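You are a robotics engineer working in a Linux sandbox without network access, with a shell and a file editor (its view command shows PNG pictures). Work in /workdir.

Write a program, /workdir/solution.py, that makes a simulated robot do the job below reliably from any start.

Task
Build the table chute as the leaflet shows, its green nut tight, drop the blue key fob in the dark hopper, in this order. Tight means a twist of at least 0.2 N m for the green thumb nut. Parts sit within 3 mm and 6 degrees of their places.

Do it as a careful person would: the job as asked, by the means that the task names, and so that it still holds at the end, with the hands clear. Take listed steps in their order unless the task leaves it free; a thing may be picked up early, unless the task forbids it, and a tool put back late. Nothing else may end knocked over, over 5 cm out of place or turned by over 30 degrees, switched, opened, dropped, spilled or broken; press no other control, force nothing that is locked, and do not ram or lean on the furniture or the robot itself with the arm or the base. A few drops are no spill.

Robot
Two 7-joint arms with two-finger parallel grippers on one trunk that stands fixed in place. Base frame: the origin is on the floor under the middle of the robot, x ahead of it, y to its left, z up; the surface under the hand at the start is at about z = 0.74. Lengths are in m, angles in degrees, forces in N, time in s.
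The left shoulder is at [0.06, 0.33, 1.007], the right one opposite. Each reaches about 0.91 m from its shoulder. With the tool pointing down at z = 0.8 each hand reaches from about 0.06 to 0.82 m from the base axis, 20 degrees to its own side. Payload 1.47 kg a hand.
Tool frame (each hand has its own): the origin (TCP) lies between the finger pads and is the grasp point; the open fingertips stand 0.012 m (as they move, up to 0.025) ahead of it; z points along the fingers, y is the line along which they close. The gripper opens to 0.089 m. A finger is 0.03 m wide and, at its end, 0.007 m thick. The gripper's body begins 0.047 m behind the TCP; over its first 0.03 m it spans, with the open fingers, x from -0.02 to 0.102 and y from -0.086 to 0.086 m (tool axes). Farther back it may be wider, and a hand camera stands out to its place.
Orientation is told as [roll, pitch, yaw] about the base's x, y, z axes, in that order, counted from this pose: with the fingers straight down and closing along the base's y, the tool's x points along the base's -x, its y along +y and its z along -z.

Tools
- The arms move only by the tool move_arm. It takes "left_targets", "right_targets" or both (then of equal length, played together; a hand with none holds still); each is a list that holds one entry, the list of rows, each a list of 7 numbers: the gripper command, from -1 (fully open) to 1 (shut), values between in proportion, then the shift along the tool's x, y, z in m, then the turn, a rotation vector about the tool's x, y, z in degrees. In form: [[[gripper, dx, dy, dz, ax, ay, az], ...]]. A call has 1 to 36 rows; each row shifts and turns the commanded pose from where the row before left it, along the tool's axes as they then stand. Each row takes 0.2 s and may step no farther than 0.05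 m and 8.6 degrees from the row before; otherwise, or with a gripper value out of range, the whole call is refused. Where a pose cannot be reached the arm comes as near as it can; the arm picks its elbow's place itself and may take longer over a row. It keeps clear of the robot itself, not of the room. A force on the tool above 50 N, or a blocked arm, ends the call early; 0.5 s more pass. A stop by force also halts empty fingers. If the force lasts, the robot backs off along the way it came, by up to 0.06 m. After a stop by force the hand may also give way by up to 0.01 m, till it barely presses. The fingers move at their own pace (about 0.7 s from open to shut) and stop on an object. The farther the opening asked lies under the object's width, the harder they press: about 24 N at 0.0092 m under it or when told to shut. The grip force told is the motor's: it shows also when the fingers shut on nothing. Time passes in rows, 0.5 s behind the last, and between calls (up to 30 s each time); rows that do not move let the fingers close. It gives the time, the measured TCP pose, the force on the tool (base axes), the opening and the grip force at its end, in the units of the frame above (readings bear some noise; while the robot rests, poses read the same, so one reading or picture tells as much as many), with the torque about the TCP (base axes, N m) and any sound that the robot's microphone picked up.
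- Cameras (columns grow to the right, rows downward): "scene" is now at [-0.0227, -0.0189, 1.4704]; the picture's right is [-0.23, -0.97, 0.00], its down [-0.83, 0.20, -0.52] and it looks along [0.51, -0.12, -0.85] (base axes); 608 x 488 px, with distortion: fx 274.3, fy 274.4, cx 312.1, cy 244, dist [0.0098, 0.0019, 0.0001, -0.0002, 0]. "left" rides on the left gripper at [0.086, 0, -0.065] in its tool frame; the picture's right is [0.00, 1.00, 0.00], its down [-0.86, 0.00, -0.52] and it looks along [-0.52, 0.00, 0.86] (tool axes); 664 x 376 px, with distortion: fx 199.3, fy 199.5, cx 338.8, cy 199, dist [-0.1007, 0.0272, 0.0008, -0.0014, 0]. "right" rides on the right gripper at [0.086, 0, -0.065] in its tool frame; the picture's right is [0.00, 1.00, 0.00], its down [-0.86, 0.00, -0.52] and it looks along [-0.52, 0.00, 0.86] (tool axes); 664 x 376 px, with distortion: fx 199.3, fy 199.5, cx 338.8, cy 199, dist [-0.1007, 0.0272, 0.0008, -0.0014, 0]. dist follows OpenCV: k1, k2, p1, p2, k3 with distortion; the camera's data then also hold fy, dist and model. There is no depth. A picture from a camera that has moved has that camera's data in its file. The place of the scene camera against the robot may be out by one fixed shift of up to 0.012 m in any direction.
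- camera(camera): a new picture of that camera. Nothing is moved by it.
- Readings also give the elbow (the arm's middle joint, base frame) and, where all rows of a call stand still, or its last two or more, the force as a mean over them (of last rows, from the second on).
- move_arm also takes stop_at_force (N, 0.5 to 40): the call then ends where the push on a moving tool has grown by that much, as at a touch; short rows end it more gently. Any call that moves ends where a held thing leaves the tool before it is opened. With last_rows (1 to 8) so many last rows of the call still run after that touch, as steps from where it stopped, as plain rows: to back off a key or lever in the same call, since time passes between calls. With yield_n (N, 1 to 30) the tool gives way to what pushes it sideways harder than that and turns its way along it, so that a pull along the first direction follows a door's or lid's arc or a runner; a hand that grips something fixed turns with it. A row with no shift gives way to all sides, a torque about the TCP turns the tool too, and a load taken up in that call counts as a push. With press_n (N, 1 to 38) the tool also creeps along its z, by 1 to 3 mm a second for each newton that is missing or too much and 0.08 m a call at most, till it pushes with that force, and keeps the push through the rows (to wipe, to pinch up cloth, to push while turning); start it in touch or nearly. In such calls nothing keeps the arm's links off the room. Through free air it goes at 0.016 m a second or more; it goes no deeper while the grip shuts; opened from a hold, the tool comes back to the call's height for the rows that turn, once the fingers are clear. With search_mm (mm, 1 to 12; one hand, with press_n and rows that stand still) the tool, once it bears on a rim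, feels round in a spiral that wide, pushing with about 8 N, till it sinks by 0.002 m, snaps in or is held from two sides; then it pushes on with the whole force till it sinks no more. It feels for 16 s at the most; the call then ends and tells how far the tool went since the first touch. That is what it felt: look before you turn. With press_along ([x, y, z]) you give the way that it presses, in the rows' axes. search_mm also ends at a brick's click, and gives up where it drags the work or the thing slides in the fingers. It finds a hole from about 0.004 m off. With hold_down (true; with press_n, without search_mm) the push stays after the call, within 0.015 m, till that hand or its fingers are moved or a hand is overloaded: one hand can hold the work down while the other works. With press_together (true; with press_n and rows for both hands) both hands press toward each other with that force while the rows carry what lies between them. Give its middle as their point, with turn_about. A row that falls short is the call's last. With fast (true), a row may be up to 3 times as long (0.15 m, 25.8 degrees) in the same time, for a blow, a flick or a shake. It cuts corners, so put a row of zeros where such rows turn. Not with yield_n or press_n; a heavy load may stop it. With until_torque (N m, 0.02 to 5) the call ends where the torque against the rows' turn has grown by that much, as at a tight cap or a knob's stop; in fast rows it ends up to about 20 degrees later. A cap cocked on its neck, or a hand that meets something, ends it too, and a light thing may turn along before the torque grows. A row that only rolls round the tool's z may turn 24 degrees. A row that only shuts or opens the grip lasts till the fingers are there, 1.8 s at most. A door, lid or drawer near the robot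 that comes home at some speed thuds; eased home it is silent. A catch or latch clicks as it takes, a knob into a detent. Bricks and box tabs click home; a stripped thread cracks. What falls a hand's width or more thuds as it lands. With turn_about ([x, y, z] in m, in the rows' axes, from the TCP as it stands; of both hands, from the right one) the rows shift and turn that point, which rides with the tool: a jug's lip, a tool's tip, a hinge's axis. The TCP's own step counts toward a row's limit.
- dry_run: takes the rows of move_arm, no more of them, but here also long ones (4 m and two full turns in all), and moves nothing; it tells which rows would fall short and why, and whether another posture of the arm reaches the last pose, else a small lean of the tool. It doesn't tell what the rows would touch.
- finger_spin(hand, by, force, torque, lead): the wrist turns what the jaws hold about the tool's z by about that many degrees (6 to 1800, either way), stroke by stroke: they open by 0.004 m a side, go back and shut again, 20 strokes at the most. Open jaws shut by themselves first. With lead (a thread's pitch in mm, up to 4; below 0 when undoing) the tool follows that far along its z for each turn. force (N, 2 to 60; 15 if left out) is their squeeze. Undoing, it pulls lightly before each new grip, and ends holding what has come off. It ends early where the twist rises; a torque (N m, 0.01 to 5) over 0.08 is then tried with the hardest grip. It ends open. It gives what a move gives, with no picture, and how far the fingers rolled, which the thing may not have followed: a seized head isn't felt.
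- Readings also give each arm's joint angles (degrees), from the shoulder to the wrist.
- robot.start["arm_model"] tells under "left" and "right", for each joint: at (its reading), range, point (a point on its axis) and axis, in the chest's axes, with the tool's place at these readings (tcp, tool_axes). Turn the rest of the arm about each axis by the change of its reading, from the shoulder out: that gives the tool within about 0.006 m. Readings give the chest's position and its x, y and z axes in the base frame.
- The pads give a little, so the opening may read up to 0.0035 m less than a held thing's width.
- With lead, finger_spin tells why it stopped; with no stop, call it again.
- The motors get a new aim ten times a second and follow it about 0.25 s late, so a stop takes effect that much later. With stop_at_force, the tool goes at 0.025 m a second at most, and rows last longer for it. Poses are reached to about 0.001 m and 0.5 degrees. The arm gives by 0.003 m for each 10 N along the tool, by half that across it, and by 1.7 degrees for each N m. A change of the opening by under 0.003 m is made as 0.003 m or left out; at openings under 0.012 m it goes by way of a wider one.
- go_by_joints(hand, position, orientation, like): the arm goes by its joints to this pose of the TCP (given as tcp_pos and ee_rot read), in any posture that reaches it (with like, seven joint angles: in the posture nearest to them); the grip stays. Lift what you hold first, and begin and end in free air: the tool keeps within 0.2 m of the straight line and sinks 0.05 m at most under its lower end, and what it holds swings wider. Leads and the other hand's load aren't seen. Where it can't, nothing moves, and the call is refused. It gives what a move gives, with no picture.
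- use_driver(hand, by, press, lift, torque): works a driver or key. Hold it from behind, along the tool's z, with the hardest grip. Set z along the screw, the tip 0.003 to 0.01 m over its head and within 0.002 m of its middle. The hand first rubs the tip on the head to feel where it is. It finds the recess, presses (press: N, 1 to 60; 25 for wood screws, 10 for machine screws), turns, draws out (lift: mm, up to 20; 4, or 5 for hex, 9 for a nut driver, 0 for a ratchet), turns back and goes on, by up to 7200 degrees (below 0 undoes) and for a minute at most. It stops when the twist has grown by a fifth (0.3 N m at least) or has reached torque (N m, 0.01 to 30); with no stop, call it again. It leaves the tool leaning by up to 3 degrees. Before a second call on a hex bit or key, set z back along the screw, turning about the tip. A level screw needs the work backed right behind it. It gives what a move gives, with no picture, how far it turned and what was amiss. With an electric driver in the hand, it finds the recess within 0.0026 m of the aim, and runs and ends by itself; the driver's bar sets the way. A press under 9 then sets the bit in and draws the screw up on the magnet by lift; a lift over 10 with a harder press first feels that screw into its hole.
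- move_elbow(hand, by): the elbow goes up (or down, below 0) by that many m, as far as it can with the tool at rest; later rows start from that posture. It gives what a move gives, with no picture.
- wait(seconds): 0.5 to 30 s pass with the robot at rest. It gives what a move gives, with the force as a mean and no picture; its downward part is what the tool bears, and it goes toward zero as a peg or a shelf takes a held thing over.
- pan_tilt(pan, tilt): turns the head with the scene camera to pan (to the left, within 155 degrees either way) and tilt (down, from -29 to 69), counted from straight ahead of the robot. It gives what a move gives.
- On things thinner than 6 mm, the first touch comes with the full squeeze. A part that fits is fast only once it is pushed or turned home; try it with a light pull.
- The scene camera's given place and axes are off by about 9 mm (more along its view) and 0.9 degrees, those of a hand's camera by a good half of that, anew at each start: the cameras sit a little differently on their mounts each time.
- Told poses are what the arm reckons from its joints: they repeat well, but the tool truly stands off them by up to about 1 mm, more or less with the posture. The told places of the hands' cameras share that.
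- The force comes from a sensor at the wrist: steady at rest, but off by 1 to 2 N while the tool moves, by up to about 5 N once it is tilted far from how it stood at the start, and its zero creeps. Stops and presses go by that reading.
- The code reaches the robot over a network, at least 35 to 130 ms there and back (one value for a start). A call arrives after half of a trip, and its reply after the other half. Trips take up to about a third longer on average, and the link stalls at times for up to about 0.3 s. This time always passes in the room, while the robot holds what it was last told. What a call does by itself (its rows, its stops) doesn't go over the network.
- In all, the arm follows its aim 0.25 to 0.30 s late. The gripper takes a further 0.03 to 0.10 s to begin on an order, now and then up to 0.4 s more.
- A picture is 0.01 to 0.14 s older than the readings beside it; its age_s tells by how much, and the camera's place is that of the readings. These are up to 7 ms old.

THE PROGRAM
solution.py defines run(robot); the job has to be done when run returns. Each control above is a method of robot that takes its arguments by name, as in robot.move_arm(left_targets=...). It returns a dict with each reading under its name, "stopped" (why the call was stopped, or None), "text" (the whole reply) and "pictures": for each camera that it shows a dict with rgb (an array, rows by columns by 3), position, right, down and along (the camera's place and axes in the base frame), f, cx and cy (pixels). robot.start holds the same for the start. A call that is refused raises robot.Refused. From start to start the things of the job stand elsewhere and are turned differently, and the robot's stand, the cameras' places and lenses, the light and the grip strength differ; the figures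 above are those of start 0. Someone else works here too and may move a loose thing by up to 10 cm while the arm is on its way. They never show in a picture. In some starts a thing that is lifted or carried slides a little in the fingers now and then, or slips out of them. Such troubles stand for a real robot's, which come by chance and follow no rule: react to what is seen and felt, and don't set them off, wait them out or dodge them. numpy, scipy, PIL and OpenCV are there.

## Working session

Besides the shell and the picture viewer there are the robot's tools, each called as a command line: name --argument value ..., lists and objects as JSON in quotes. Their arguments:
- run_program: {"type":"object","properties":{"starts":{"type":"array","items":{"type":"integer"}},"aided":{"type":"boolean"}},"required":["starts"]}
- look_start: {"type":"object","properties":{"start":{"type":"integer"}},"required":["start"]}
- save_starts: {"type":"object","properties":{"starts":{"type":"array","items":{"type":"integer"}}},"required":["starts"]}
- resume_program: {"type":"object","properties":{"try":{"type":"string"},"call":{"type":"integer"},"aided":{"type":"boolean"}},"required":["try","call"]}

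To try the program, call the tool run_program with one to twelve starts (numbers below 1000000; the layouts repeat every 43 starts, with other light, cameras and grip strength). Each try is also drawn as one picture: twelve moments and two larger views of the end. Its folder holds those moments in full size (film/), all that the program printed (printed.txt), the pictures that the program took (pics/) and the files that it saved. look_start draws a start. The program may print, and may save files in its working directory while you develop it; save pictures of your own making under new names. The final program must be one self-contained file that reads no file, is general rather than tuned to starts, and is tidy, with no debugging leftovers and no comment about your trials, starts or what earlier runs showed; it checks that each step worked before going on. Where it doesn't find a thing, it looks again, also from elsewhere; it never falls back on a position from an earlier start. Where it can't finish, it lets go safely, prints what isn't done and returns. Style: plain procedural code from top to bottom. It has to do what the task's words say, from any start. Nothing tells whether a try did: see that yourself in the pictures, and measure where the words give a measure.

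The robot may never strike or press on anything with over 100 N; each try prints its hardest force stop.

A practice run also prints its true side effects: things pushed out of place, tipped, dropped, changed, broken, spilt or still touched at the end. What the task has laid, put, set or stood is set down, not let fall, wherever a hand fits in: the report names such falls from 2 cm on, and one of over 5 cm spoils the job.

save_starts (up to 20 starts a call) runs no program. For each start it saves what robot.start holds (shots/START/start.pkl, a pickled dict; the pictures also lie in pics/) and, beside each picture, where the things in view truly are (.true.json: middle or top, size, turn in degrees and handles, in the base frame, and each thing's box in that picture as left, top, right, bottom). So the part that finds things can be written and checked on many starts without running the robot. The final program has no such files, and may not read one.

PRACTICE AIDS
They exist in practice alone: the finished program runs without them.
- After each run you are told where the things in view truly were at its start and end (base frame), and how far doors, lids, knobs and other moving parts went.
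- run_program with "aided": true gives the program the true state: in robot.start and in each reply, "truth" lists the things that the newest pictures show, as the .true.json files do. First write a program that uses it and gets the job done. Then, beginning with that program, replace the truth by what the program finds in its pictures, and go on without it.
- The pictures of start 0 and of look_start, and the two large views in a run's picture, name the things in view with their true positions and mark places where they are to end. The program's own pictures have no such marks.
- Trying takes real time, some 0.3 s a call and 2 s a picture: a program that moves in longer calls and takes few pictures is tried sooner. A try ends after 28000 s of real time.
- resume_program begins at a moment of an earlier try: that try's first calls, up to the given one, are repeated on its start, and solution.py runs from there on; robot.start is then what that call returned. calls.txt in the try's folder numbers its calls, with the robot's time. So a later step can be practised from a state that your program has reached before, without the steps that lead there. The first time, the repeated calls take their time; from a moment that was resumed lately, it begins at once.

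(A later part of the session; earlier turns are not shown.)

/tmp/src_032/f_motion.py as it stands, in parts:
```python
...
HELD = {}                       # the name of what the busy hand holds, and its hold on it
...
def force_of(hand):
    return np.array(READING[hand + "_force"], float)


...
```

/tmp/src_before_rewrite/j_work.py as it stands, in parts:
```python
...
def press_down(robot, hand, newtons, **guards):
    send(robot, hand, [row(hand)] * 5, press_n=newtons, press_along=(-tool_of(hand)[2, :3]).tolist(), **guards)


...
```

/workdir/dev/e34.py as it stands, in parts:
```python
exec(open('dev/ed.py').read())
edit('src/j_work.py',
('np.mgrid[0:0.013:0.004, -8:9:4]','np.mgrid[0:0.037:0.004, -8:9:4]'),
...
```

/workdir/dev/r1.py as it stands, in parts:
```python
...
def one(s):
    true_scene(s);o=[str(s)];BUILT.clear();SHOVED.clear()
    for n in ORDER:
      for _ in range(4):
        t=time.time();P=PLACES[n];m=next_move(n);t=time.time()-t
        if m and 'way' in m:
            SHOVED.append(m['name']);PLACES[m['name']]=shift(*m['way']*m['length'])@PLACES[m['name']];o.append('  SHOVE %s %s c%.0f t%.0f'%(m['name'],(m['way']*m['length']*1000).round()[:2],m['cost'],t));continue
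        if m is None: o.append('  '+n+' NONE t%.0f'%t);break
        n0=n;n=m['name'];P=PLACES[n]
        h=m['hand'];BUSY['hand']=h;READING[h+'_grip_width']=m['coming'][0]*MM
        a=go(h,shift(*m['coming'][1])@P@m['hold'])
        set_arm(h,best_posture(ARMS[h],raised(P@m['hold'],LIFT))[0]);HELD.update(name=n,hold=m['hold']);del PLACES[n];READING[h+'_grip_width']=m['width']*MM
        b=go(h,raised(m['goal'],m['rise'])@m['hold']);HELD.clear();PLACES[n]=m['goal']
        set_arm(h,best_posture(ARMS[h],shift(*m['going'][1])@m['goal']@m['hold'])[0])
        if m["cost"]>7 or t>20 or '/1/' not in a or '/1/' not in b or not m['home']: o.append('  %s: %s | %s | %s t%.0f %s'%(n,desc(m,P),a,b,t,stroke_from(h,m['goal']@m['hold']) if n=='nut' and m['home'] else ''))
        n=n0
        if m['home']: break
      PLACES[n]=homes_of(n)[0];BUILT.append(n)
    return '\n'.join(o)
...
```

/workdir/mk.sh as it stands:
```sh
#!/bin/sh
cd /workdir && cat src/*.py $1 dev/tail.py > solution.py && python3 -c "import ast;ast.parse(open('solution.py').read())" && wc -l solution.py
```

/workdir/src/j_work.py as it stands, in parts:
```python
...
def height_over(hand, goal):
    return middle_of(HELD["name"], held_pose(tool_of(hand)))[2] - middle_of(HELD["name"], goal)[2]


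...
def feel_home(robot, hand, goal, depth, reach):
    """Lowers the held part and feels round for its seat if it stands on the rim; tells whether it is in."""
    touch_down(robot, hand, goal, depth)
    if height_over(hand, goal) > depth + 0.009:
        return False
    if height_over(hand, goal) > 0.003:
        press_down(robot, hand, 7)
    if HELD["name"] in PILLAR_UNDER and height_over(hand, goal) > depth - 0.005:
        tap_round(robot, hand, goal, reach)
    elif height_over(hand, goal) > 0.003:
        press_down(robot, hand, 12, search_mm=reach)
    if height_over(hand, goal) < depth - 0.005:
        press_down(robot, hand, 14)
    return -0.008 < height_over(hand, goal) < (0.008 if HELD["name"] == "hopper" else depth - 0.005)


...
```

```bash
cd /workdir; cat src/d_models.py; cat src/e_vision.py | head -120
```

```text
# ---------------------------------------------------------------- the kit and the hand (sizes in mm)

SOCKET_Y = {"short pillar": 95.0, "medium pillar": 162.0, "tall pillar": 229.0}
PILLAR_HEIGHT = {"short pillar": 66.0, "medium pillar": 102.0, "tall pillar": 145.0}
PILLAR_UNDER = {"low section": "short pillar", "medium section": "medium pillar", "high section": "tall pillar"}
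PLATE_TOP, BOARD_TOP = 8.0, 6.0
MAST_X, MAST_Y, MAST_TOP, TENON_TOP, STUD_TOP = 81.7, 227.8, 222.0, 234.3, 244.4
SIGN_SLOT, GUARD_SLOT = (-47.8, 162.0), (0.0, -88.1)
HOPPER_HOLE, HOPPER_ARM, HOPPER_RIM = 81.7, 14.0, 44.0
NUT_HEIGHT = 13.0
RACKED = {"print board": {"fob": -74.8, "sign": 67.8}, "pillar board": {"tall pillar": -60.0, "medium pillar": 0.0}}


def pocket(x, y, inner, outer, z0, z1):
    return walls(x, y, [(z, *inner, *outer) for z in (z0, z1)])


def bar(x, y, z0, z1):
    """A 20 mm profile and the lips of its four grooves."""
    lips = [[(x + 9.9 * a - side * b, y + 9.9 * b + side * a, z) for z in (z0, z1)] + [(a, b, 0)]
            for a, b in ((1, 0), (0, 1), (-1, 0), (0, -1)) for side in (2.3, -2.3)]
    return [box(x - 9.9, x + 9.9, y - 9.9, y + 9.9, z0, z1)], lips


def plate_model():
    pieces, lips = bar(MAST_X, MAST_Y, PLATE_TOP, MAST_TOP)
    pieces += [upright(cut_corners(-79.8, 79.8, -98, 263.7, 3), 0, PLATE_TOP), box(79.8, 103.6, 200.7, 255.5, 0, PLATE_TOP),
               upright(cut_corners(MAST_X - 6.8, MAST_X + 6.8, MAST_Y - 6.8, MAST_Y + 6.8, 0.1), MAST_TOP, TENON_TOP),
               upright(circle(2.8, 8, MAST_X, MAST_Y), TENON_TOP, STUD_TOP)]
    for y in SOCKET_Y.values():
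        pieces += pocket(0, y, (10.6, 10.6), (13.4, 13.4), PLATE_TOP, 25)
    pieces += pocket(*SIGN_SLOT, (3, 30.7), (5.6, 33.3), PLATE_TOP, 17.5)
    pieces += pocket(*GUARD_SLOT, (20.6, 3.8), (23.2, 7), PLATE_TOP, 25)
    return solid(pieces, 4.0, lips)


def section_model(back, wall_top, floor):
    """A slide section; x runs downhill."""
    profile = [(back, 0), (32.4, 0)] + wall_top
    pieces = [sideways(profile, 25, 27.8), sideways(profile, -27.8, -25),
              sideways([(-32.4, 0), (32.4, 0), (32.4, 8), (-32.4, floor)], -25, 25)]
    if back < -32.4:
        pieces.append(box(back, -32.4, -25, 25, 0, wall_top[-1][1]))
    return solid(pieces, 2.5)


def hopper_model():
    near, far = HOPPER_HOLE - 7.5, HOPPER_HOLE + 7.5
    throat = (14.3, 24, 24, 27.7, 27.7)
    pieces = walls(0, 0, [(0, *throat[1:]), throat]) + walls(0, 0, [throat, (HOPPER_RIM, 37.8, 37.8, 41.4, 41.4)])
    pieces += [box(-16, 16, 27.7, near, 0, HOPPER_ARM), box(-16, 16, far, 97.6, 0, HOPPER_ARM),
               box(-16, -7.5, near, far, 0, HOPPER_ARM), box(7.5, 16, near, far, 0, HOPPER_ARM)]
    return solid(pieces, 2.5)


def guard_model():
    """The guard stands on its tab, and its head leans toward +y."""
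    levels = [(0, 20.1, 0), (35.3, 20.1, 0), (54.2, 29, 0), (84.4, 29, 13.7), (90.4, 23, 16.4)]
    rings = [[(side * half, y + skin, z) for side in (1, -1) for skin in (-2.8, 2.8)] for z, half, y in levels]
    return solid([np.array(sum(rings[a:b], []), float) for a, b in ((0, 2), (1, 3), (2, 5))])


def dish_body():
    inner, outer = circle(68, 16), circle(76, 16)
    return solid([upright(outer, 0, 3)] + [upright([inner[k - 1], inner[k], outer[k - 1], outer[k]], 3, 49.5)
                                           for k in range(16)], 6.0)


def kit_models():
    lip = upright(circle(67.7, 48), 49, 49)
    stations = (32.4, 16.2, 0, -16.2, -32.4)
    bow = [(10.4 + 22 * np.cos(a), 60.8 + 22 * np.sin(a)) for a in np.linspace(0, np.pi / 2, 6)]
    pillar_board = [upright(cut_corners(-90, 90, -29.7, 29.7, 3), 0, BOARD_TOP)]
    for x in (-60, 0, 60):
        pillar_board += pocket(x, 0, (11.6, 11.6), (14.2, 14.2), BOARD_TOP, 22.2)
    print_board = [upright(cut_corners(-109.7, 109.7, -36, 36, 3), 0, BOARD_TOP)]
    print_board += pocket(-74.8, 0, (23.7, 4.1), (26.3, 6.6), BOARD_TOP, 11.5)
    print_board += pocket(-5, 0, (21.3, 6), (24.2, 8.7), BOARD_TOP, 21.7)
    print_board += pocket(67.8, 0, (31.1, 4), (33.6, 6.2), BOARD_TOP, 14)
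    models = {
        "plate": plate_model(), "hopper": hopper_model(), "guard": guard_model(),
        "low section": section_model(-32.4, list(zip(stations, (36.4, 47.9, 57.1, 64, 68.2))), 40.3),
        "medium section": section_model(-32.4, list(zip(stations, (36.6, 49.9, 61, 69.6, 75.2))), 47.3),
        "high section": section_model(-35.6, bow + [(-35.6, 82.8)], 50.5),
        "nut": solid([upright(circle(13.6, 24), 0, NUT_HEIGHT)], 1.2),
        "sign": solid([box(-30, 30, -2.4, 2.4, 0, 34)]),
        "fob": solid([sideways(cut_corners(-22.3, 22.3, 0, 18.6, 2.5), -2.8, 2.8)], 1.2),
        "pillar board": solid(pillar_board, 3.0), "print board": solid(print_board, 3.0),
        "dish": solid([upright(circle(71.5, 48), 48.4, 49)], 4.8, [(lip[k], lip[k + 1], UP) for k in range(48)]),
        "leaflet": solid([sideways([(-96, 0), (96, 0), (49, 276)], -210, 210)], 6.0)}
    for name, height in PILLAR_HEIGHT.items():
        pieces, lips = bar(0, 0, 0, height)
        models[name] = solid(pieces, 2.5, lips)
    for board, pieces in (("pillar board", pillar_board), ("print board", print_board)):
        models["full " + board] = solid(pieces + [models[name]["corners"] / MM + (x, 0, BOARD_TOP)
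                                                  for name, x in RACKED[board].items()], 3.0)
    return models


def knuckle(width, lead=0):
    """Where a finger's main joint, or a point so many degrees on along its arc, stands at an opening (y, z in mm)."""
    angle = np.arcsin((width / 2 - 9) / 55) + np.radians(lead)
    return 35 + 55 * np.sin(angle), 55 * np.cos(angle) - 90.9


def fingertip(width):
    """How far the fingertips stand ahead of the TCP (mm)."""
    return knuckle(width)[1] + 61


def slab(outline, half):
    return np.array([(x, y, z) for x in (-half, half) for y, z in outline], float)


def hand_model(width, fingers_only=False):
    """The gripper with its camera and wrist at an opening (mm), in the tool frame."""
    key = (round(width), fingers_only)
    if key not in HAND_MODELS:
        (y, z), (outer_y, outer_z), pad = knuckle(key[0]), knuckle(key[0], 28), key[0] / 2
        finger = [box(-15.5, 15.5, pad, pad + 7, z + 18, z + 61), box(-8, 8, pad + 3, pad + 13.5, z + 14, z + 52),
                  slab([(pad + 3, z + 21), (pad + 13.5, z + 21), (y + 7, z + 2), (outer_y + 2, outer_z + 1), (42, -97)], 9),
                  slab([(y - 10, z + 19), (y - 22, z + 17), (14, -72), (27, -80), (y + 2, z)], 15.5)]
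        body = np.vstack([upright(cut_corners(-20, 28, -49, 49, 8), -47, -55),
                          upright(cut_corners(-28, 31, -53, 53, 12), -75, -90),
                          upright(cut_corners(-39, 39, -48, 48, 22), -135, -150)])
        rest = [body, box(-55, -25, -16, 16, -118, -80), box(-10, 10, -55, 55, -177, -135), upright(circle(44, 8), -150, -290),
                sideways([(30, -123), (36, -131), (100, -85), (94, -77)], -7, 7),
                sideways([(96, -61), (76, -73), (90, -98), (109, -86)], -16, 16)]
        HAND_MODELS[key] = solid(finger + [piece * (1, -1, 1) for piece in finger] + ([] if fingers_only else rest), 7.0)
    return HAND_MODELS[key]


def open_pads():
    """The outlines of the open fingers' pads that a hand's own camera sees against the room."""
    outline = [(-15.6, -30), (15.6, -30), (15.6, 9.1), (13.6, 11.1), (-13.6, 11.1), (-15.6, 9.1)]
    model = solid([sideways(outline, 45.1, 51.7), sideways(outline, -51.7, -45.1)], 0.8)
    x, _, z = model["points"].T / MM
    keep = z > np.where(x < 0, -17, 3)
    return {**model, **{key: model[key][keep] for key in ("points", "along", "left", "right")}, "sharp": z[keep] > np.inf}


def resting_on(name, down):
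    """The pose in which a thing touches level ground with this direction of its own pointing down."""
    pose = pose_of(axes=Rotation.align_vectors([-UP], [down])[0].as_matrix())
    return raised(pose, -carry(pose, MODELS[name]["corners"])[:, 2].min())


def turned_over(name):
    """The half turn about a thing's middle that swaps its top and its foot."""
    middle = MODELS[name]["middle"]
    return shift(*middle) @ turn("y", 180) @ shift(*-middle)


def stances_of(name):
    """The ways in which a thing can rest on level ground, its usual one first."""
    foot, sides = (0, 0, -1), [(1, 0, 0), (-1, 0, 0), (0, 1, 0), (0, -1, 0)]
    downs = {"guard": [(0, 0.984, -0.178), (0, -1, 0)], "sign": [foot, (0, 1, 0)], "fob": [foot, (0, 1, 0)],
             "hopper": [foot, (0, 0, 1), (0.95, 0, -0.3), (-0.95, 0, -0.3)],
             "nut": [foot, (1, 0, 0), (0, 0, 1)], **{pillar: [foot, (1, 0, 0)] for pillar in PILLAR_HEIGHT},
             **{section: [foot] + sides for section in PILLAR_UNDER}}.get(name, [])
    head_over_an_edge = shift(z=2.8 * MM) @ turn("x", -90)
    return ([resting_on(name, down) for down in downs] or [np.eye(4)]) + [head_over_an_edge] * (name == "guard")


def leanings_of(name):
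    """Tilts that come near to each way in which a thing can lean; a thing's symmetry spares some."""
    if name in PILLAR_HEIGHT or name == "nut":
        return [resting_on(name, (np.cos(angle), 0, -np.sin(angle))) for angle in np.radians(range(8, 81, 9))]
    heights, angles = np.linspace(-0.99, 0.99, 90), np.arange(90) * np.pi * (3 - 5 ** 0.5)
    downs = np.c_[np.sqrt(1 - heights ** 2)[:, None] * np.c_[np.cos(angles), np.sin(angles)], heights]
    return [resting_on(name, down) for down in downs if name not in ("sign", "fob") or down[1] > 0 > down[2]]


HAND_MODELS = {}
MODELS, OPEN_PADS = kit_models(), open_pads()
BODIES = {**MODELS, "dish": dish_body()}
STANCES = {name: stances_of(name) for name in MODELS}
PLACES = {}         # the pose of each thing that has been found, in the base frame
BUILT = []          # the parts that are home
MOUNTS = {}         # for each hand camera: its true pose in the frame that the robot tells for it


# ---------------------------------------------------------------- pictures

def make_view(hand, picture, tool, width):
    """A picture of a hand camera, with the hand's pose and opening (mm) when it was taken."""
    u, _, vt = np.linalg.svd(np.stack([picture["right"], picture["down"], picture["along"]], axis=1))
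    image = cv2.GaussianBlur(np.asarray(picture["rgb"], np.float32), (0, 0), 0.7)
    view = {"hand": hand, "image": image, "told": pose_of(picture["position"], u @ vt), "tool": tool, "width": width,
            "lens": (picture["f"], picture.get("fy", picture["f"]), picture["cx"], picture["cy"]),
            "dist": np.array(picture.get("dist", np.zeros(5)), float), "blur": None, "colour": None}
    view["clear"] = clear_of_hand(view)
    return view


def eye_of(view):
    return view["told"] @ MOUNTS[view["hand"]]


def project(view, points):
    """Pixels for points in the camera's frame; those behind it land far outside the picture."""
    fx, fy, cx, cy = view["lens"]
    k1, k2, p1, p2, _ = view["dist"]
    depth = np.maximum(points[..., 2], 1e-3)
    x, y = points[..., 0] / depth, points[..., 1] / depth
    r2 = np.minimum(x * x + y * y, 6.0)
    scale = 1 + k1 * r2 + k2 * r2 * r2
    return np.stack([fx * (x * scale + 2 * p1 * x * y + p2 * (r2 + 2 * x * x)) + cx,
                     fy * (y * scale + p1 * (r2 + 2 * y * y) + 2 * p2 * x * y) + cy], axis=-1)


def pixels_of(view, points):
    return project(view, carry(inverse(eye_of(view)), points))


def look_up(table, pixels):
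    """The values of a per-pixel table at these pixels; its border stands for all that lies outside."""
    column = np.clip(pixels[..., 0] + 0.5, 0, table.shape[1] - 1).astype(int)
    row = np.clip(pixels[..., 1] + 0.5, 0, table.shape[0] - 1).astype(int)
    return table[row, column]


def clear_of_hand(view):
    """1 where the picture shows neither its own rim nor its own hand, with room for an uncertain mount."""
    clear = np.zeros(view["image"].shape[:2], np.uint8)
    clear[5:-5, 5:-5] = 1
    hand = hand_model(view["width"])
    points = carry(inverse(eye_of(view)) @ view["tool"], hand["corners"])
    for piece in np.split(points, hand["cuts"])[:8]:
        outline = cv2.convexHull(project(view, piece[piece[:, 2] > 0.01]).astype(np.int32))
        cv2.fillConvexPoly(clear, outline, 0)
        cv2.polylines(clear, [outline], True, 0, 10)
    clear[int(view["lens"][3] + 0.62 * view["lens"][1]):] = 0
    return clear


def edge_field(view, blur):
    """The picture's edges as a field of (cos, sin) of twice their direction, strong ones counting about 1."""
    if view["blur"] != blur:
        dx, dy = (cv2.Sobel(view["image"], -1, *order, scale=1 / 8) for order in ((1, 0), (0, 1)))
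        field = np.dstack([np.mean(dx * dx - dy * dy, axis=2), np.mean(2 * dx * dy, axis=2)])
        power = np.linalg.norm(field, axis=2, keepdims=True)
        field /= np.sqrt(power) * (np.sqrt(power) + 8) + 8
        view.update(blur=blur, edges=cv2.GaussianBlur(field * view["clear"][..., None], (0, 0), blur))
    return view["edges"]


def colour_map(view, colour):
    """How much each pixel has the named colour (0 to 1), judged against the table's own colour."""
    if view["colour"] != colour:
        around = carry(PLACES["plate"], np.mgrid[-0.18:0.2:0.01, -0.4:0.65:0.01, 0:1].reshape(3, -1).T)
        pixels = pixels_of(view, around)
        samples = look_up(view["image"], pixels)[look_up(view["clear"], pixels) > 0]
        samples = samples if len(samples) > 50 else view["image"].reshape(-1, 3)
        light = samples.sum(axis=1)
        table = np.median(samples[light >= np.median(light)], axis=0)
        red, green, blue = np.moveaxis(np.log((view["image"] + 8) / (table + 8)), 2, 0)
        bright, tint = (red + green + blue) / 3, blue - red
        marks = {"dark": np.minimum((-0.85 - bright) / 0.25, np.minimum(tint - 0.04, 0.55 - tint) / 0.08),
                 "grey": np.minimum((bright + 1.1) / 0.2, np.minimum(tint - 0.14, 0.6 - tint) / 0.08),
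                 "orange": (red - green - 0.3) / 0.15,
                 "green": np.minimum(green - red - 0.35, green - blue + 0.1) / 0.15,
                 "blue": np.minimum(tint - 0.7, blue - green - 0.3) / 0.15}
        view.update(colour=colour, colouring=np.clip(marks[colour] + 0.5, 0, 1))
    return view["colouring"]


# ---------------------------------------------------------------- fitting models to edges

def visible_edges(view, model, pose, blockers=(), in_hand=False):
    """Edge samples in view: their indices, pixels, normals in the picture, and which are outlines."""
    eye = eye_of(view)
    to_camera = inverse(eye) @ pose
    index, outline = edges_seen(model, inverse(to_camera)[:3, 3])
    points = carry(to_camera, model["points"][index])
    pixels = project(view, points)
    if in_hand:
        height, width = view["clear"].shape
        keep = (np.abs(pixels - (width / 2, height / 2)) < (width / 2 - 5, height / 2 - 5)).all(axis=1)
    else:
        keep = look_up(view["clear"], pixels) > 0
    keep &= points[:, 2] > 0.02
    for other, other_pose in blockers:
        to_other = inverse(other_pose)
        lens, targets = carry(to_other, eye[:3, 3]), carry(to_other @ eye, points)
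        sight, offset = unit(targets - lens), other["middle"] - lens
        test = keep & (offset @ offset - (sight @ offset) ** 2 < other["radius"] ** 2)
        if test.any():
            keep[test] = ~hidden_by(other, lens, targets[test])
    index, points, pixels = index[keep], points[keep], pixels[keep]
    along = unit(project(view, points + 1e-4 * model["along"][index] @ to_camera[:3, :3].T) - pixels)
    return index, pixels, along[:, ::-1] * (-1, 1), outline[keep]


def find_edges(view, pixels, normals, outline, reach):
    """For each sample, how far along its normal the picture's edge lies, and a weight (0: none there).

    A sample looks no farther than half way to the model's next edge, and inner edges that lie too
    close to another to be told apart are left out; these get the weight -1.
    """
    along = normals[:, ::-1] * (1, -1)
    across = normals @ pixels.T - np.sum(normals * pixels, axis=1, keepdims=True)
```

```bash
cd /workdir; ls runs | tail -12; for s in 1022 1029; do d=$(ls -d runs/034*start$s); grep -n -B10 -A8 "search_mm" $d/dev.txt | cut -c1-330 | head -70; echo ======; done
```

```text
032_start1019
033_start1013
034_start1020
034_start1021
034_start1022
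034_start1023
034_start1024
034_start1025
034_start1026
034_start1027
034_start1028
034_start1029
73-  57  137.8    .move_arm l 5   [376.   30.9 982.9] F [ 0.  -0.4 -0.5]  w20.2   
74-  58  140.1    .go_by_joints l   dt4.1 dq173 off3 [490.8 -71.3 872.2] F [-0.3 -0.4 -0.4]  w20.2   
75-  59  144.2    .move_arm l 2 {'stop_at_force': 6}  [490.6 -71.7 832.4] F [-0.1 -0.4 -0.1]  w20.2   
76-  60  146.7    .move_arm l 1   [490.6 -71.7 832.4] F [-0.2 -0.5 -0.2]  w20.2   
77-  61  147.5    .look left 
78-  61  147.5    = has_slid False  held[ 0.3  0.2  0.   0.  -0.  -0. ] 
79-  61  147.5    = plate_offset [-1.2  0.3  0. ] y-0  
80-  62  147.5      .move_arm l 2 {'stop_at_force': 4}  [489.8 -71.2 826.5] F [-0.2 -0.3 -0.2]  w20.2   
81-  63  149.3      .move_arm l 11 {'stop_at_force': 4}  [489.9 -70.6 820.7] F [-0.2 -0.3 -0.3]  w20.2 row 4: touch  
82-  64  150.6      .move_arm l 5 {'press_n': 7}  [490.6 -70.2 819.8] F [-2.1  3.1  5.8]  w20.2   
83:  65  152.3      .move_arm l 5 {'press_n': 12, 'search_mm': 4}  [489.6 -69.9 801.8] F [-0.2  0.7  0.8]  w20.2 row 5: it sank and bears again, or is held from two sides  {'the left tool went since the first touch': [-0.0008, 0.0002, -0.0177]}
84-  66  155.3      .move_arm l 5 {'press_n': 14}  [490.1 -70.  801.7] F [-5.2  5.8 14. ]  w20.2   
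85-  66  156.9    = feel_home True seated-aim [ 0.4  0.6 -0.4] seated-global [-0.8  0.9 -0.4] 
86-  67  156.9    .move_arm l 2   [489.9 -70.2 802.5] F [-0.3  0.  -0.3]  w20.2   
87-  68  157.9    .move_arm l 1   [489.9 -70.2 802.7] F [-0.1 -0.5  0.1]  w40.0   
88-  69  159.2    .move_arm l 3 {'stop_at_force': 8}  [489.7 -69.7 883.2] F [-0.2 -0.4  0. ]  w40.0   
89-  70  163.2    .look left 
90-  70  163.2    = sits_home True  sup 0.61 
91-  70  163.2  = put home  cpu1
--
426- 318  672.1    .go_by_joints r   dt5.2 dq197 off5 [ 491.6 -269.5  926.5] F [ 0.3  0.4 -1. ]  w58.0   
427- 319  677.3    .move_arm r 2   [ 491.9 -269.8  886.6] F [ 0.2  0.4 -1.2]  w58.0   
428- 320  678.3    .move_arm r 2 {'stop_at_force': 6}  [ 491.8 -269.8  846.7] F [ 0.1  0.1 -1. ]  w58.0   
429- 321  680.8    .move_arm r 1   [ 491.7 -269.8  846.6] F [-0.1  0.3 -0.9]  w58.0   
430- 322  681.6    .look right 
431- 322  681.6    = has_slid False  held[-0.  -0.3  0.   0.   0.  -0. ] 
432- 322  681.6    = plate_offset [ 0.3 -1.1 -0. ] y-0  
433- 323  681.6      .move_arm r 2 {'stop_at_force': 4}  [ 491.6 -271.1  841. ] F [ 0.   0.3 -0.9]  w58.0   
434- 324  683.4      .move_arm r 11 {'stop_at_force': 4}  [ 491.7 -271.2  832.5] F [-0.4 -0.2 -0.8]  w58.0 row 5: touch  
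435- 325  684.9      .move_arm r 5 {'press_n': 7}  [ 491.2 -271.7  829.7] F [-2.1 -1.1 -0.3]  w58.0   
436: 326  686.6      .move_arm r 5 {'press_n': 12, 'search_mm': 4}  [ 491.2 -265.7  815.6] F [-13.4  -4.3  10.9]  w58.0   {'the right tool went since the first touch': [0.0001, 0.0055, -0.0014]}
437- 327  705.0      .move_arm r 5 {'press_n': 14}  [ 491.5 -265.4  815.5] F [-15.4  -3.7  13.7]  w58.0   
438- 327  706.7    = feel_home True seated-aim [-0.2  5.9 -1.1] seated-global [ 0.1  4.8 -1.1] 
439- 328  706.7    .move_arm r 2   [ 491.5 -264.8  816.1] F [-6.3 -3.3 -4.4]  w58.0   
440- 329  707.7    .move_arm r 1   [ 491.4 -264.9  816.2] F [-0.2  0.2 -0.7]  w78.1   
441- 330  709.2    .move_arm r 3 {'stop_at_force': 8}  [ 494.7 -314.8  882.1] F [-0.1  0.5 -1.3]  w78.1   
442- 331  713.2    .look right 
443- 331  713.2    = sits_home True  sup 0.84 
444- 331  713.2  = put home  cpu1
--
463- 344  738.8    .go_by_joints r   dt3.3 dq129 off1 [ 393.3  -23.3 1113.8] F [ 0.8 -0.1  0. ]  w60.1   
464- 345  742.1    .move_arm r 8   [428.3  -4.3 847.7] F [0.5 0.  0.2]  w60.1   
465- 346  744.3    .move_arm r 2 {'stop_at_force': 6}  [428.8  -3.9 807.6] F [ 0.5 -0.3  0.4]  w60.1   
466- 347  746.8    .move_arm r 1   [428.7  -4.  807.6] F [ 0.7 -0.1  0. ]  w60.1   
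467- 348  747.6    .look right 
468- 348  747.6    = has_slid False  held[-0.6 -0.  -0.   0.   0.  -0. ] 
469- 348  747.6    = plate_offset [ 0.3  1.  -0. ] y0  
470- 349  747.6      .move_arm r 2 {'stop_at_force': 4}  [428.5  -3.2 801.6] F [0.6 0.2 0. ]  w60.1   
471- 350  749.4      .move_arm r 9 {'stop_at_force': 4}  [428.4  -3.8 796. ] F [ 0.6 -0.1  0. ]  w60.1 row 4: touch  
472- 351  750.8      .move_arm r 5 {'press_n': 7}  [429.   -2.9 795.9] F [ 0.4 -0.5  6.8]  w60.1   
473: 352  752.4      .move_arm r 5 {'press_n': 12, 'search_mm': 4}  [426.   -3.3 784.9] F [ 0.8 -0.2  1.2]  w60.1 row 5: it sank and bears again, or is held from two sides  {'the right tool went since the first touch': [-0.0032, -0.0004, -0.011]}
474- 353  757.9      .move_arm r 5 {'press_n': 14}  [426.5  -3.  784.5] F [-3.8 -5.  14.6]  w60.1   
475- 353  759.6    = feel_home True seated-aim [-1.5  0.3 -0.3] seated-global [-1.3  1.2 -0.3] 
476- 354  759.6    .move_arm r 2   [426.4  -3.2 787.1] F [ 0.8 -0.2 -0.2]  w60.1   
477- 355  760.6    .move_arm r 1   [426.4  -3.2 787.1] F [ 0.8  0.1 -0.3]  w79.9   
478- 356  761.7    .move_arm r 3 {'stop_at_force': 8}  [399.5  -3.1 862.6] F [0.9 0.2 0. ]  w79.9   
479- 357  765.7    .look right 
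480- 357  765.7    = sits_home True  sup 0.77 
481- 357  765.7  = put home  cpu1
======
76-  60  128.9    .go_by_joints l   dt5.5 dq242 off0 [ 566.4   -4.7 1100.5] F [-0.2  0.5 -0.7]  w20.0   
77-  61  134.4    .move_arm l 7   [590.  -20.  871.4] F [-0.2  0.4 -0.7]  w20.0   
78-  62  136.5    .move_arm l 2 {'stop_at_force': 6}  [590.2 -19.5 831.5] F [-0.2  0.3 -0.5]  w20.0   
79-  63  138.9    .move_arm l 1   [590.2 -19.6 831.8] F [-0.1  0.3 -0.5]  w20.0   
80-  64  139.7    .look left 
81-  64  139.7    = has_slid False  held[-0.1  0.2  0.   0.  -0.  -0. ] 
82-  64  139.7    = plate_offset [-0.5 -0.9 -0. ] y-0  
83-  65  139.7      .move_arm l 2 {'stop_at_force': 4}  [589.8 -20.5 826.1] F [-0.3  0.4 -0.4]  w20.0   
84-  66  141.2      .move_arm l 12 {'stop_at_force': 4}  [590.1 -20.9 819.7] F [-0.6  0.7  0.1]  w20.0 row 5: touch  
85-  67  142.8      .move_arm l 5 {'press_n': 7}  [590.2 -21.  819.7] F [-3.1  2.6  6.4]  w20.0   
86:  68  144.3      .move_arm l 5 {'press_n': 12, 'search_mm': 4}  [588.3 -21.1 802. ] F [0.3 0.9 0.5]  w20.0 row 5: it sank and bears again, or is held from two sides  {'the left tool went since the first touch': [-0.002, -0.0002, -0.0176]}
87-  69  149.4      .move_arm l 5 {'press_n': 14}  [588.7 -21.2 801.8] F [-5.8  5.3 14.3]  w20.0   
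88-  69  151.0    = feel_home True seated-aim [-0.5 -0.5 -0.3] seated-global [-1.  -1.4 -0.3] 
89-  70  151.0    .move_arm l 2   [588.2 -21.2 802. ] F [0.  0.6 0.1]  w20.0   
90-  71  152.0    .move_arm l 1   [588.2 -21.2 801.9] F [-0.1  0.4 -0.3]  w40.0   
91-  72  152.9    .move_arm l 3 {'stop_at_force': 8}  [588.  -21.1 882.1] F [-0.4  0.1 -0.4]  w40.0   
92-  73  156.9    .look left 
93-  73  156.9    = sits_home True  sup 0.55 
94-  73  156.9  = put home  cpu2
--
311- 219  430.1    .go_by_joints r   dt1.8 dq53 off3 [ 648.8  113.8 1101.8] F [ 0.2  0.1 -0.8]  w32.0   
312- 220  431.9    .move_arm r 2   [ 669.7  113.  1067.1] F [-0.2  0.  -0.6]  w32.0   
313- 221  433.1    .move_arm r 2 {'stop_at_force': 6}  [ 668.9  113.3 1026.5] F [ 0.2 -0.1 -1. ]  w32.0   
314- 222  435.5    .move_arm r 1   [ 668.9  113.2 1026.5] F [ 0.1 -0.1 -1.2]  w32.0   
315- 223  436.2    .look right 
316- 223  436.2    = has_slid False  held[ 0.6 -0.1 -0.   0.  -0.  -0. ] 
317- 223  436.2    = plate_offset [0.8 0.3 0. ] y-0  
318- 224  436.2      .move_arm r 2 {'stop_at_force': 4}  [ 670.1  113.  1020. ] F [ 0.  -0.2 -0.9]  w32.0   
319- 225  438.3      .move_arm r 13 {'stop_at_force': 4}  [ 669.9  113.2 1004.7] F [-0.4 -0.8 -0.3]  w32.0 row 8: touch  
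320- 226  440.5      .move_arm r 5 {'press_n': 7}  [ 669.5  112.9 1004.3] F [-1.8 -1.9  6.2]  w32.0   
321: 227  442.1      .move_arm r 5 {'press_n': 12, 'search_mm': 4}  [668.7 112.5 991.8] F [ 0.3 -0.2  0.3]  w32.0 row 5: it sank and bears again, or is held from two sides  {'the right tool went since the first touch': [-0.0004, -0.0005, -0.0126]}
322- 228  444.8      .move_arm r 5 {'press_n': 14}  [668.7 112.4 991.5] F [-3.8 -3.2 11.9]  w32.0   
323- 228  446.4    = feel_home True seated-aim [-0.8 -0.8 -1.8] seated-global [-0.  -0.4 -1.8] 
324- 229  446.4    .move_arm r 2   [668.8 112.4 991.6] F [-1.1 -1.3  4.8]  w32.0   
325- 230  447.4    .move_arm r 1   [668.7 112.4 991.5] F [ 0.  -0.1 -0.4]  w52.0   
326- 231  448.8    .move_arm r 3 {'stop_at_force': 8}  [ 630.1  112.9 1055.9] F [ 0.2 -0.1 -0.3]  w52.0   
327- 232  452.8    .look right 
328- 232  452.8    = sits_home True  sup 0.52 
329- 232  452.8  = put home  cpu1
--
360- 254  490.8    .go_by_joints r   dt1.1 dq15 off4 [ 669.9  111.5 1071.6] F [ 0.2 -0.4 -0.7] M0.05 nut None 0 w26.4   
361- 255  491.9    .move_arm r 2 {'stop_at_force': 6}  [ 671.   110.2 1031.3] F [-0.1 -0.2 -0.2] M0.02 nut None 0 w26.4   
362- 256  494.2    .move_arm r 1   [ 671.   110.3 1031.2] F [-0.1  0.1 -0.2] M0.01 nut None 0 w26.4   
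363- 257  495.0    .look right 
364- 257  495.0    = has_slid False  held[ 0.  -0.1 -0.   0.   0.   0. ] 
365- 257  495.0    = plate_offset [-0.1  0.4  0. ] y-0  
366- 258  495.0      .move_arm r 2 {'stop_at_force': 4}  [ 671.1  111.2 1025.1] F [-0.1 -0.1 -0.1] M0.02 nut None 0 w26.4   
367- 259  496.6      .move_arm r 8 {'stop_at_force': 4}  [ 671.   111.5 1015.9] F [ 0.1 -0.2  0.6] M0.04 nut None 0 w26.4 row 6: touch  
368- 260  498.4      .move_arm r 4 {'stop_at_force': 3}  [ 671.   111.2 1020.1] F [ 0.  -0.1 -0.2] M0.03 nut None 0 w26.4   
369- 261  499.8      .move_arm r 4 {'stop_at_force': 4}  [ 670.8  111.5 1016. ] F [-0.1  0.  -0.3] M0.02 nut None 0 w26.4   
370: 262  501.1      .move_arm r 5 {'press_n': 8, 'search_mm': 4}  [ 670.6  109.2 1013. ] F [-0.3 -0.4  0.3] M0.03 nut None 0 w26.4 row 5: it sank and bears again, or is held from two sides  {'the right tool went since the first touch': [-0.0004, -0.0021, -0.0025]}
371- 263  508.7      .move_arm r 4 {'stop_at_force': 3}  [ 670.6  109.2 1013.2] F [-0.1  0.1 -0.2] M0.02 nut None 0 w26.4 row 4: touch  
372- 264  510.0      .move_arm r 2 {'stop_at_force': 4}  [ 670.6  109.2 1013. ] F [-0.1  0.2 -0.3] M0.01 nut None 0 w26.4   
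373- 264  511.0    = start_thread True  
374- 264  511.0    tighten  <nut right c4.1 w27 tilt 25/25 cam -135/60 open 47/47>
375- 265  511.0      .move_arm r 1   [ 670.6  109.2 1013. ] F [-0.2  0.1 -0.1] M0.01 nut None 0 w26.4   
376- 266  511.8      .move_arm r 9 {'until_torque': 0.13999999999999999}  [ 669.   112.  1012.7] F [ 3.5  1.7 -0.4] M0.02 nut None 0 w26.4   
377- 267  514.2      .move_arm r 1   [ 669.   112.  1012.6] F [ 0.1 -0.1 -0.2] M0.00 nut None 0 w35.5   
378- 268  515.6      .move_arm r 9   [ 671.   109.1 1014.2] F [ 0.1  0.2 -0.3] M0.01 nut None 0 w35.5   
--
573- 453  820.1    .go_by_joints r   dt2.6 dq70 off2 [ 590.6 -240.3  962.3] F [-0.5 -0.2 -0.1]  w57.9   
574- 454  822.7    .move_arm r 3   [ 590.8 -240.1  882.7] F [-0.3 -0.3  0. ]  w57.9   
575- 455  823.9    .move_arm r 2 {'stop_at_force': 6}  [ 590.5 -214.9  852.1] F [-0.4 -0.1  0.2]  w57.9   
576- 456  826.2    .move_arm r 1   [ 590.3 -214.7  852. ] F [-0.4  0.   0.2]  w57.9   
577- 457  827.0    .look right 
578- 457  827.0    = has_slid False  held[ 0.  -0.2  0.   0.   0.   0. ] 
579- 457  827.0    = plate_offset [ 0.5  0.7 -0. ] y0  
580- 458  827.0      .move_arm r 2 {'stop_at_force': 4}  [ 590.4 -213.6  846.4] F [-0.2 -0.2  0. ]  w57.9   
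581- 459  828.7      .move_arm r 11 {'stop_at_force': 4}  [ 590.9 -214.4  839.4] F [-0.3 -0.6  0.3]  w57.9 row 4: touch  
582- 460  830.1      .move_arm r 5 {'press_n': 7}  [ 590.8 -214.6  829.4] F [-0.7 -2.9  0.8]  w57.9   
======
```

```bash
cd /workdir; python3 - <<'E'
p='src/j_work.py'; s=open(p).read()
old='''    if height_over(hand, goal) > 0.003:
        press_down(robot, hand, 7)
    if HELD'''
new='''    for _ in range(4):
        if height_over(hand, goal) > 0.003 and force_of(hand)[2] < 4:
            press_down(robot, hand, 7)
    if HELD'''
assert s.count(old)==1
open(p,'w').write(s.replace(old,new))
E
./mk.sh; for d in runs/034* runs/032*; do grep -h "press_n': 7" $d/dev.txt | sed 's/.*F \[/[/' | awk -F'[][]' '{print $2}' | awk '{printf "%s ", $3}'; echo; done
```

```text
2252 solution.py
-0.2 8.9 
6.9 
5.8 -0.3 6.8 
6.7 6.8 7.4 0.7 6.8 
7.2 6.4 6.2 6.4 6.5 
-0.5 6.6 
6.5 6.2 -0.1 7.6 
0.8 0.4 0.6 6.9 6.2 
-0.6 6.2 0.7 
6.4 6.2 0.8 6.5 

-0.3 6.6 6.1 6.6 7.5 6.7 
6.5 6.9 -0.4 
0.9 6.9 -0.7 3. 0.2 5.9 
0. 6. 0.2 5.6 
0.1 5.7 
-0.4 -0.4 -0.3 
6.5 6.5 
-0.3 -0.8 2. 7. 
8.1 
```

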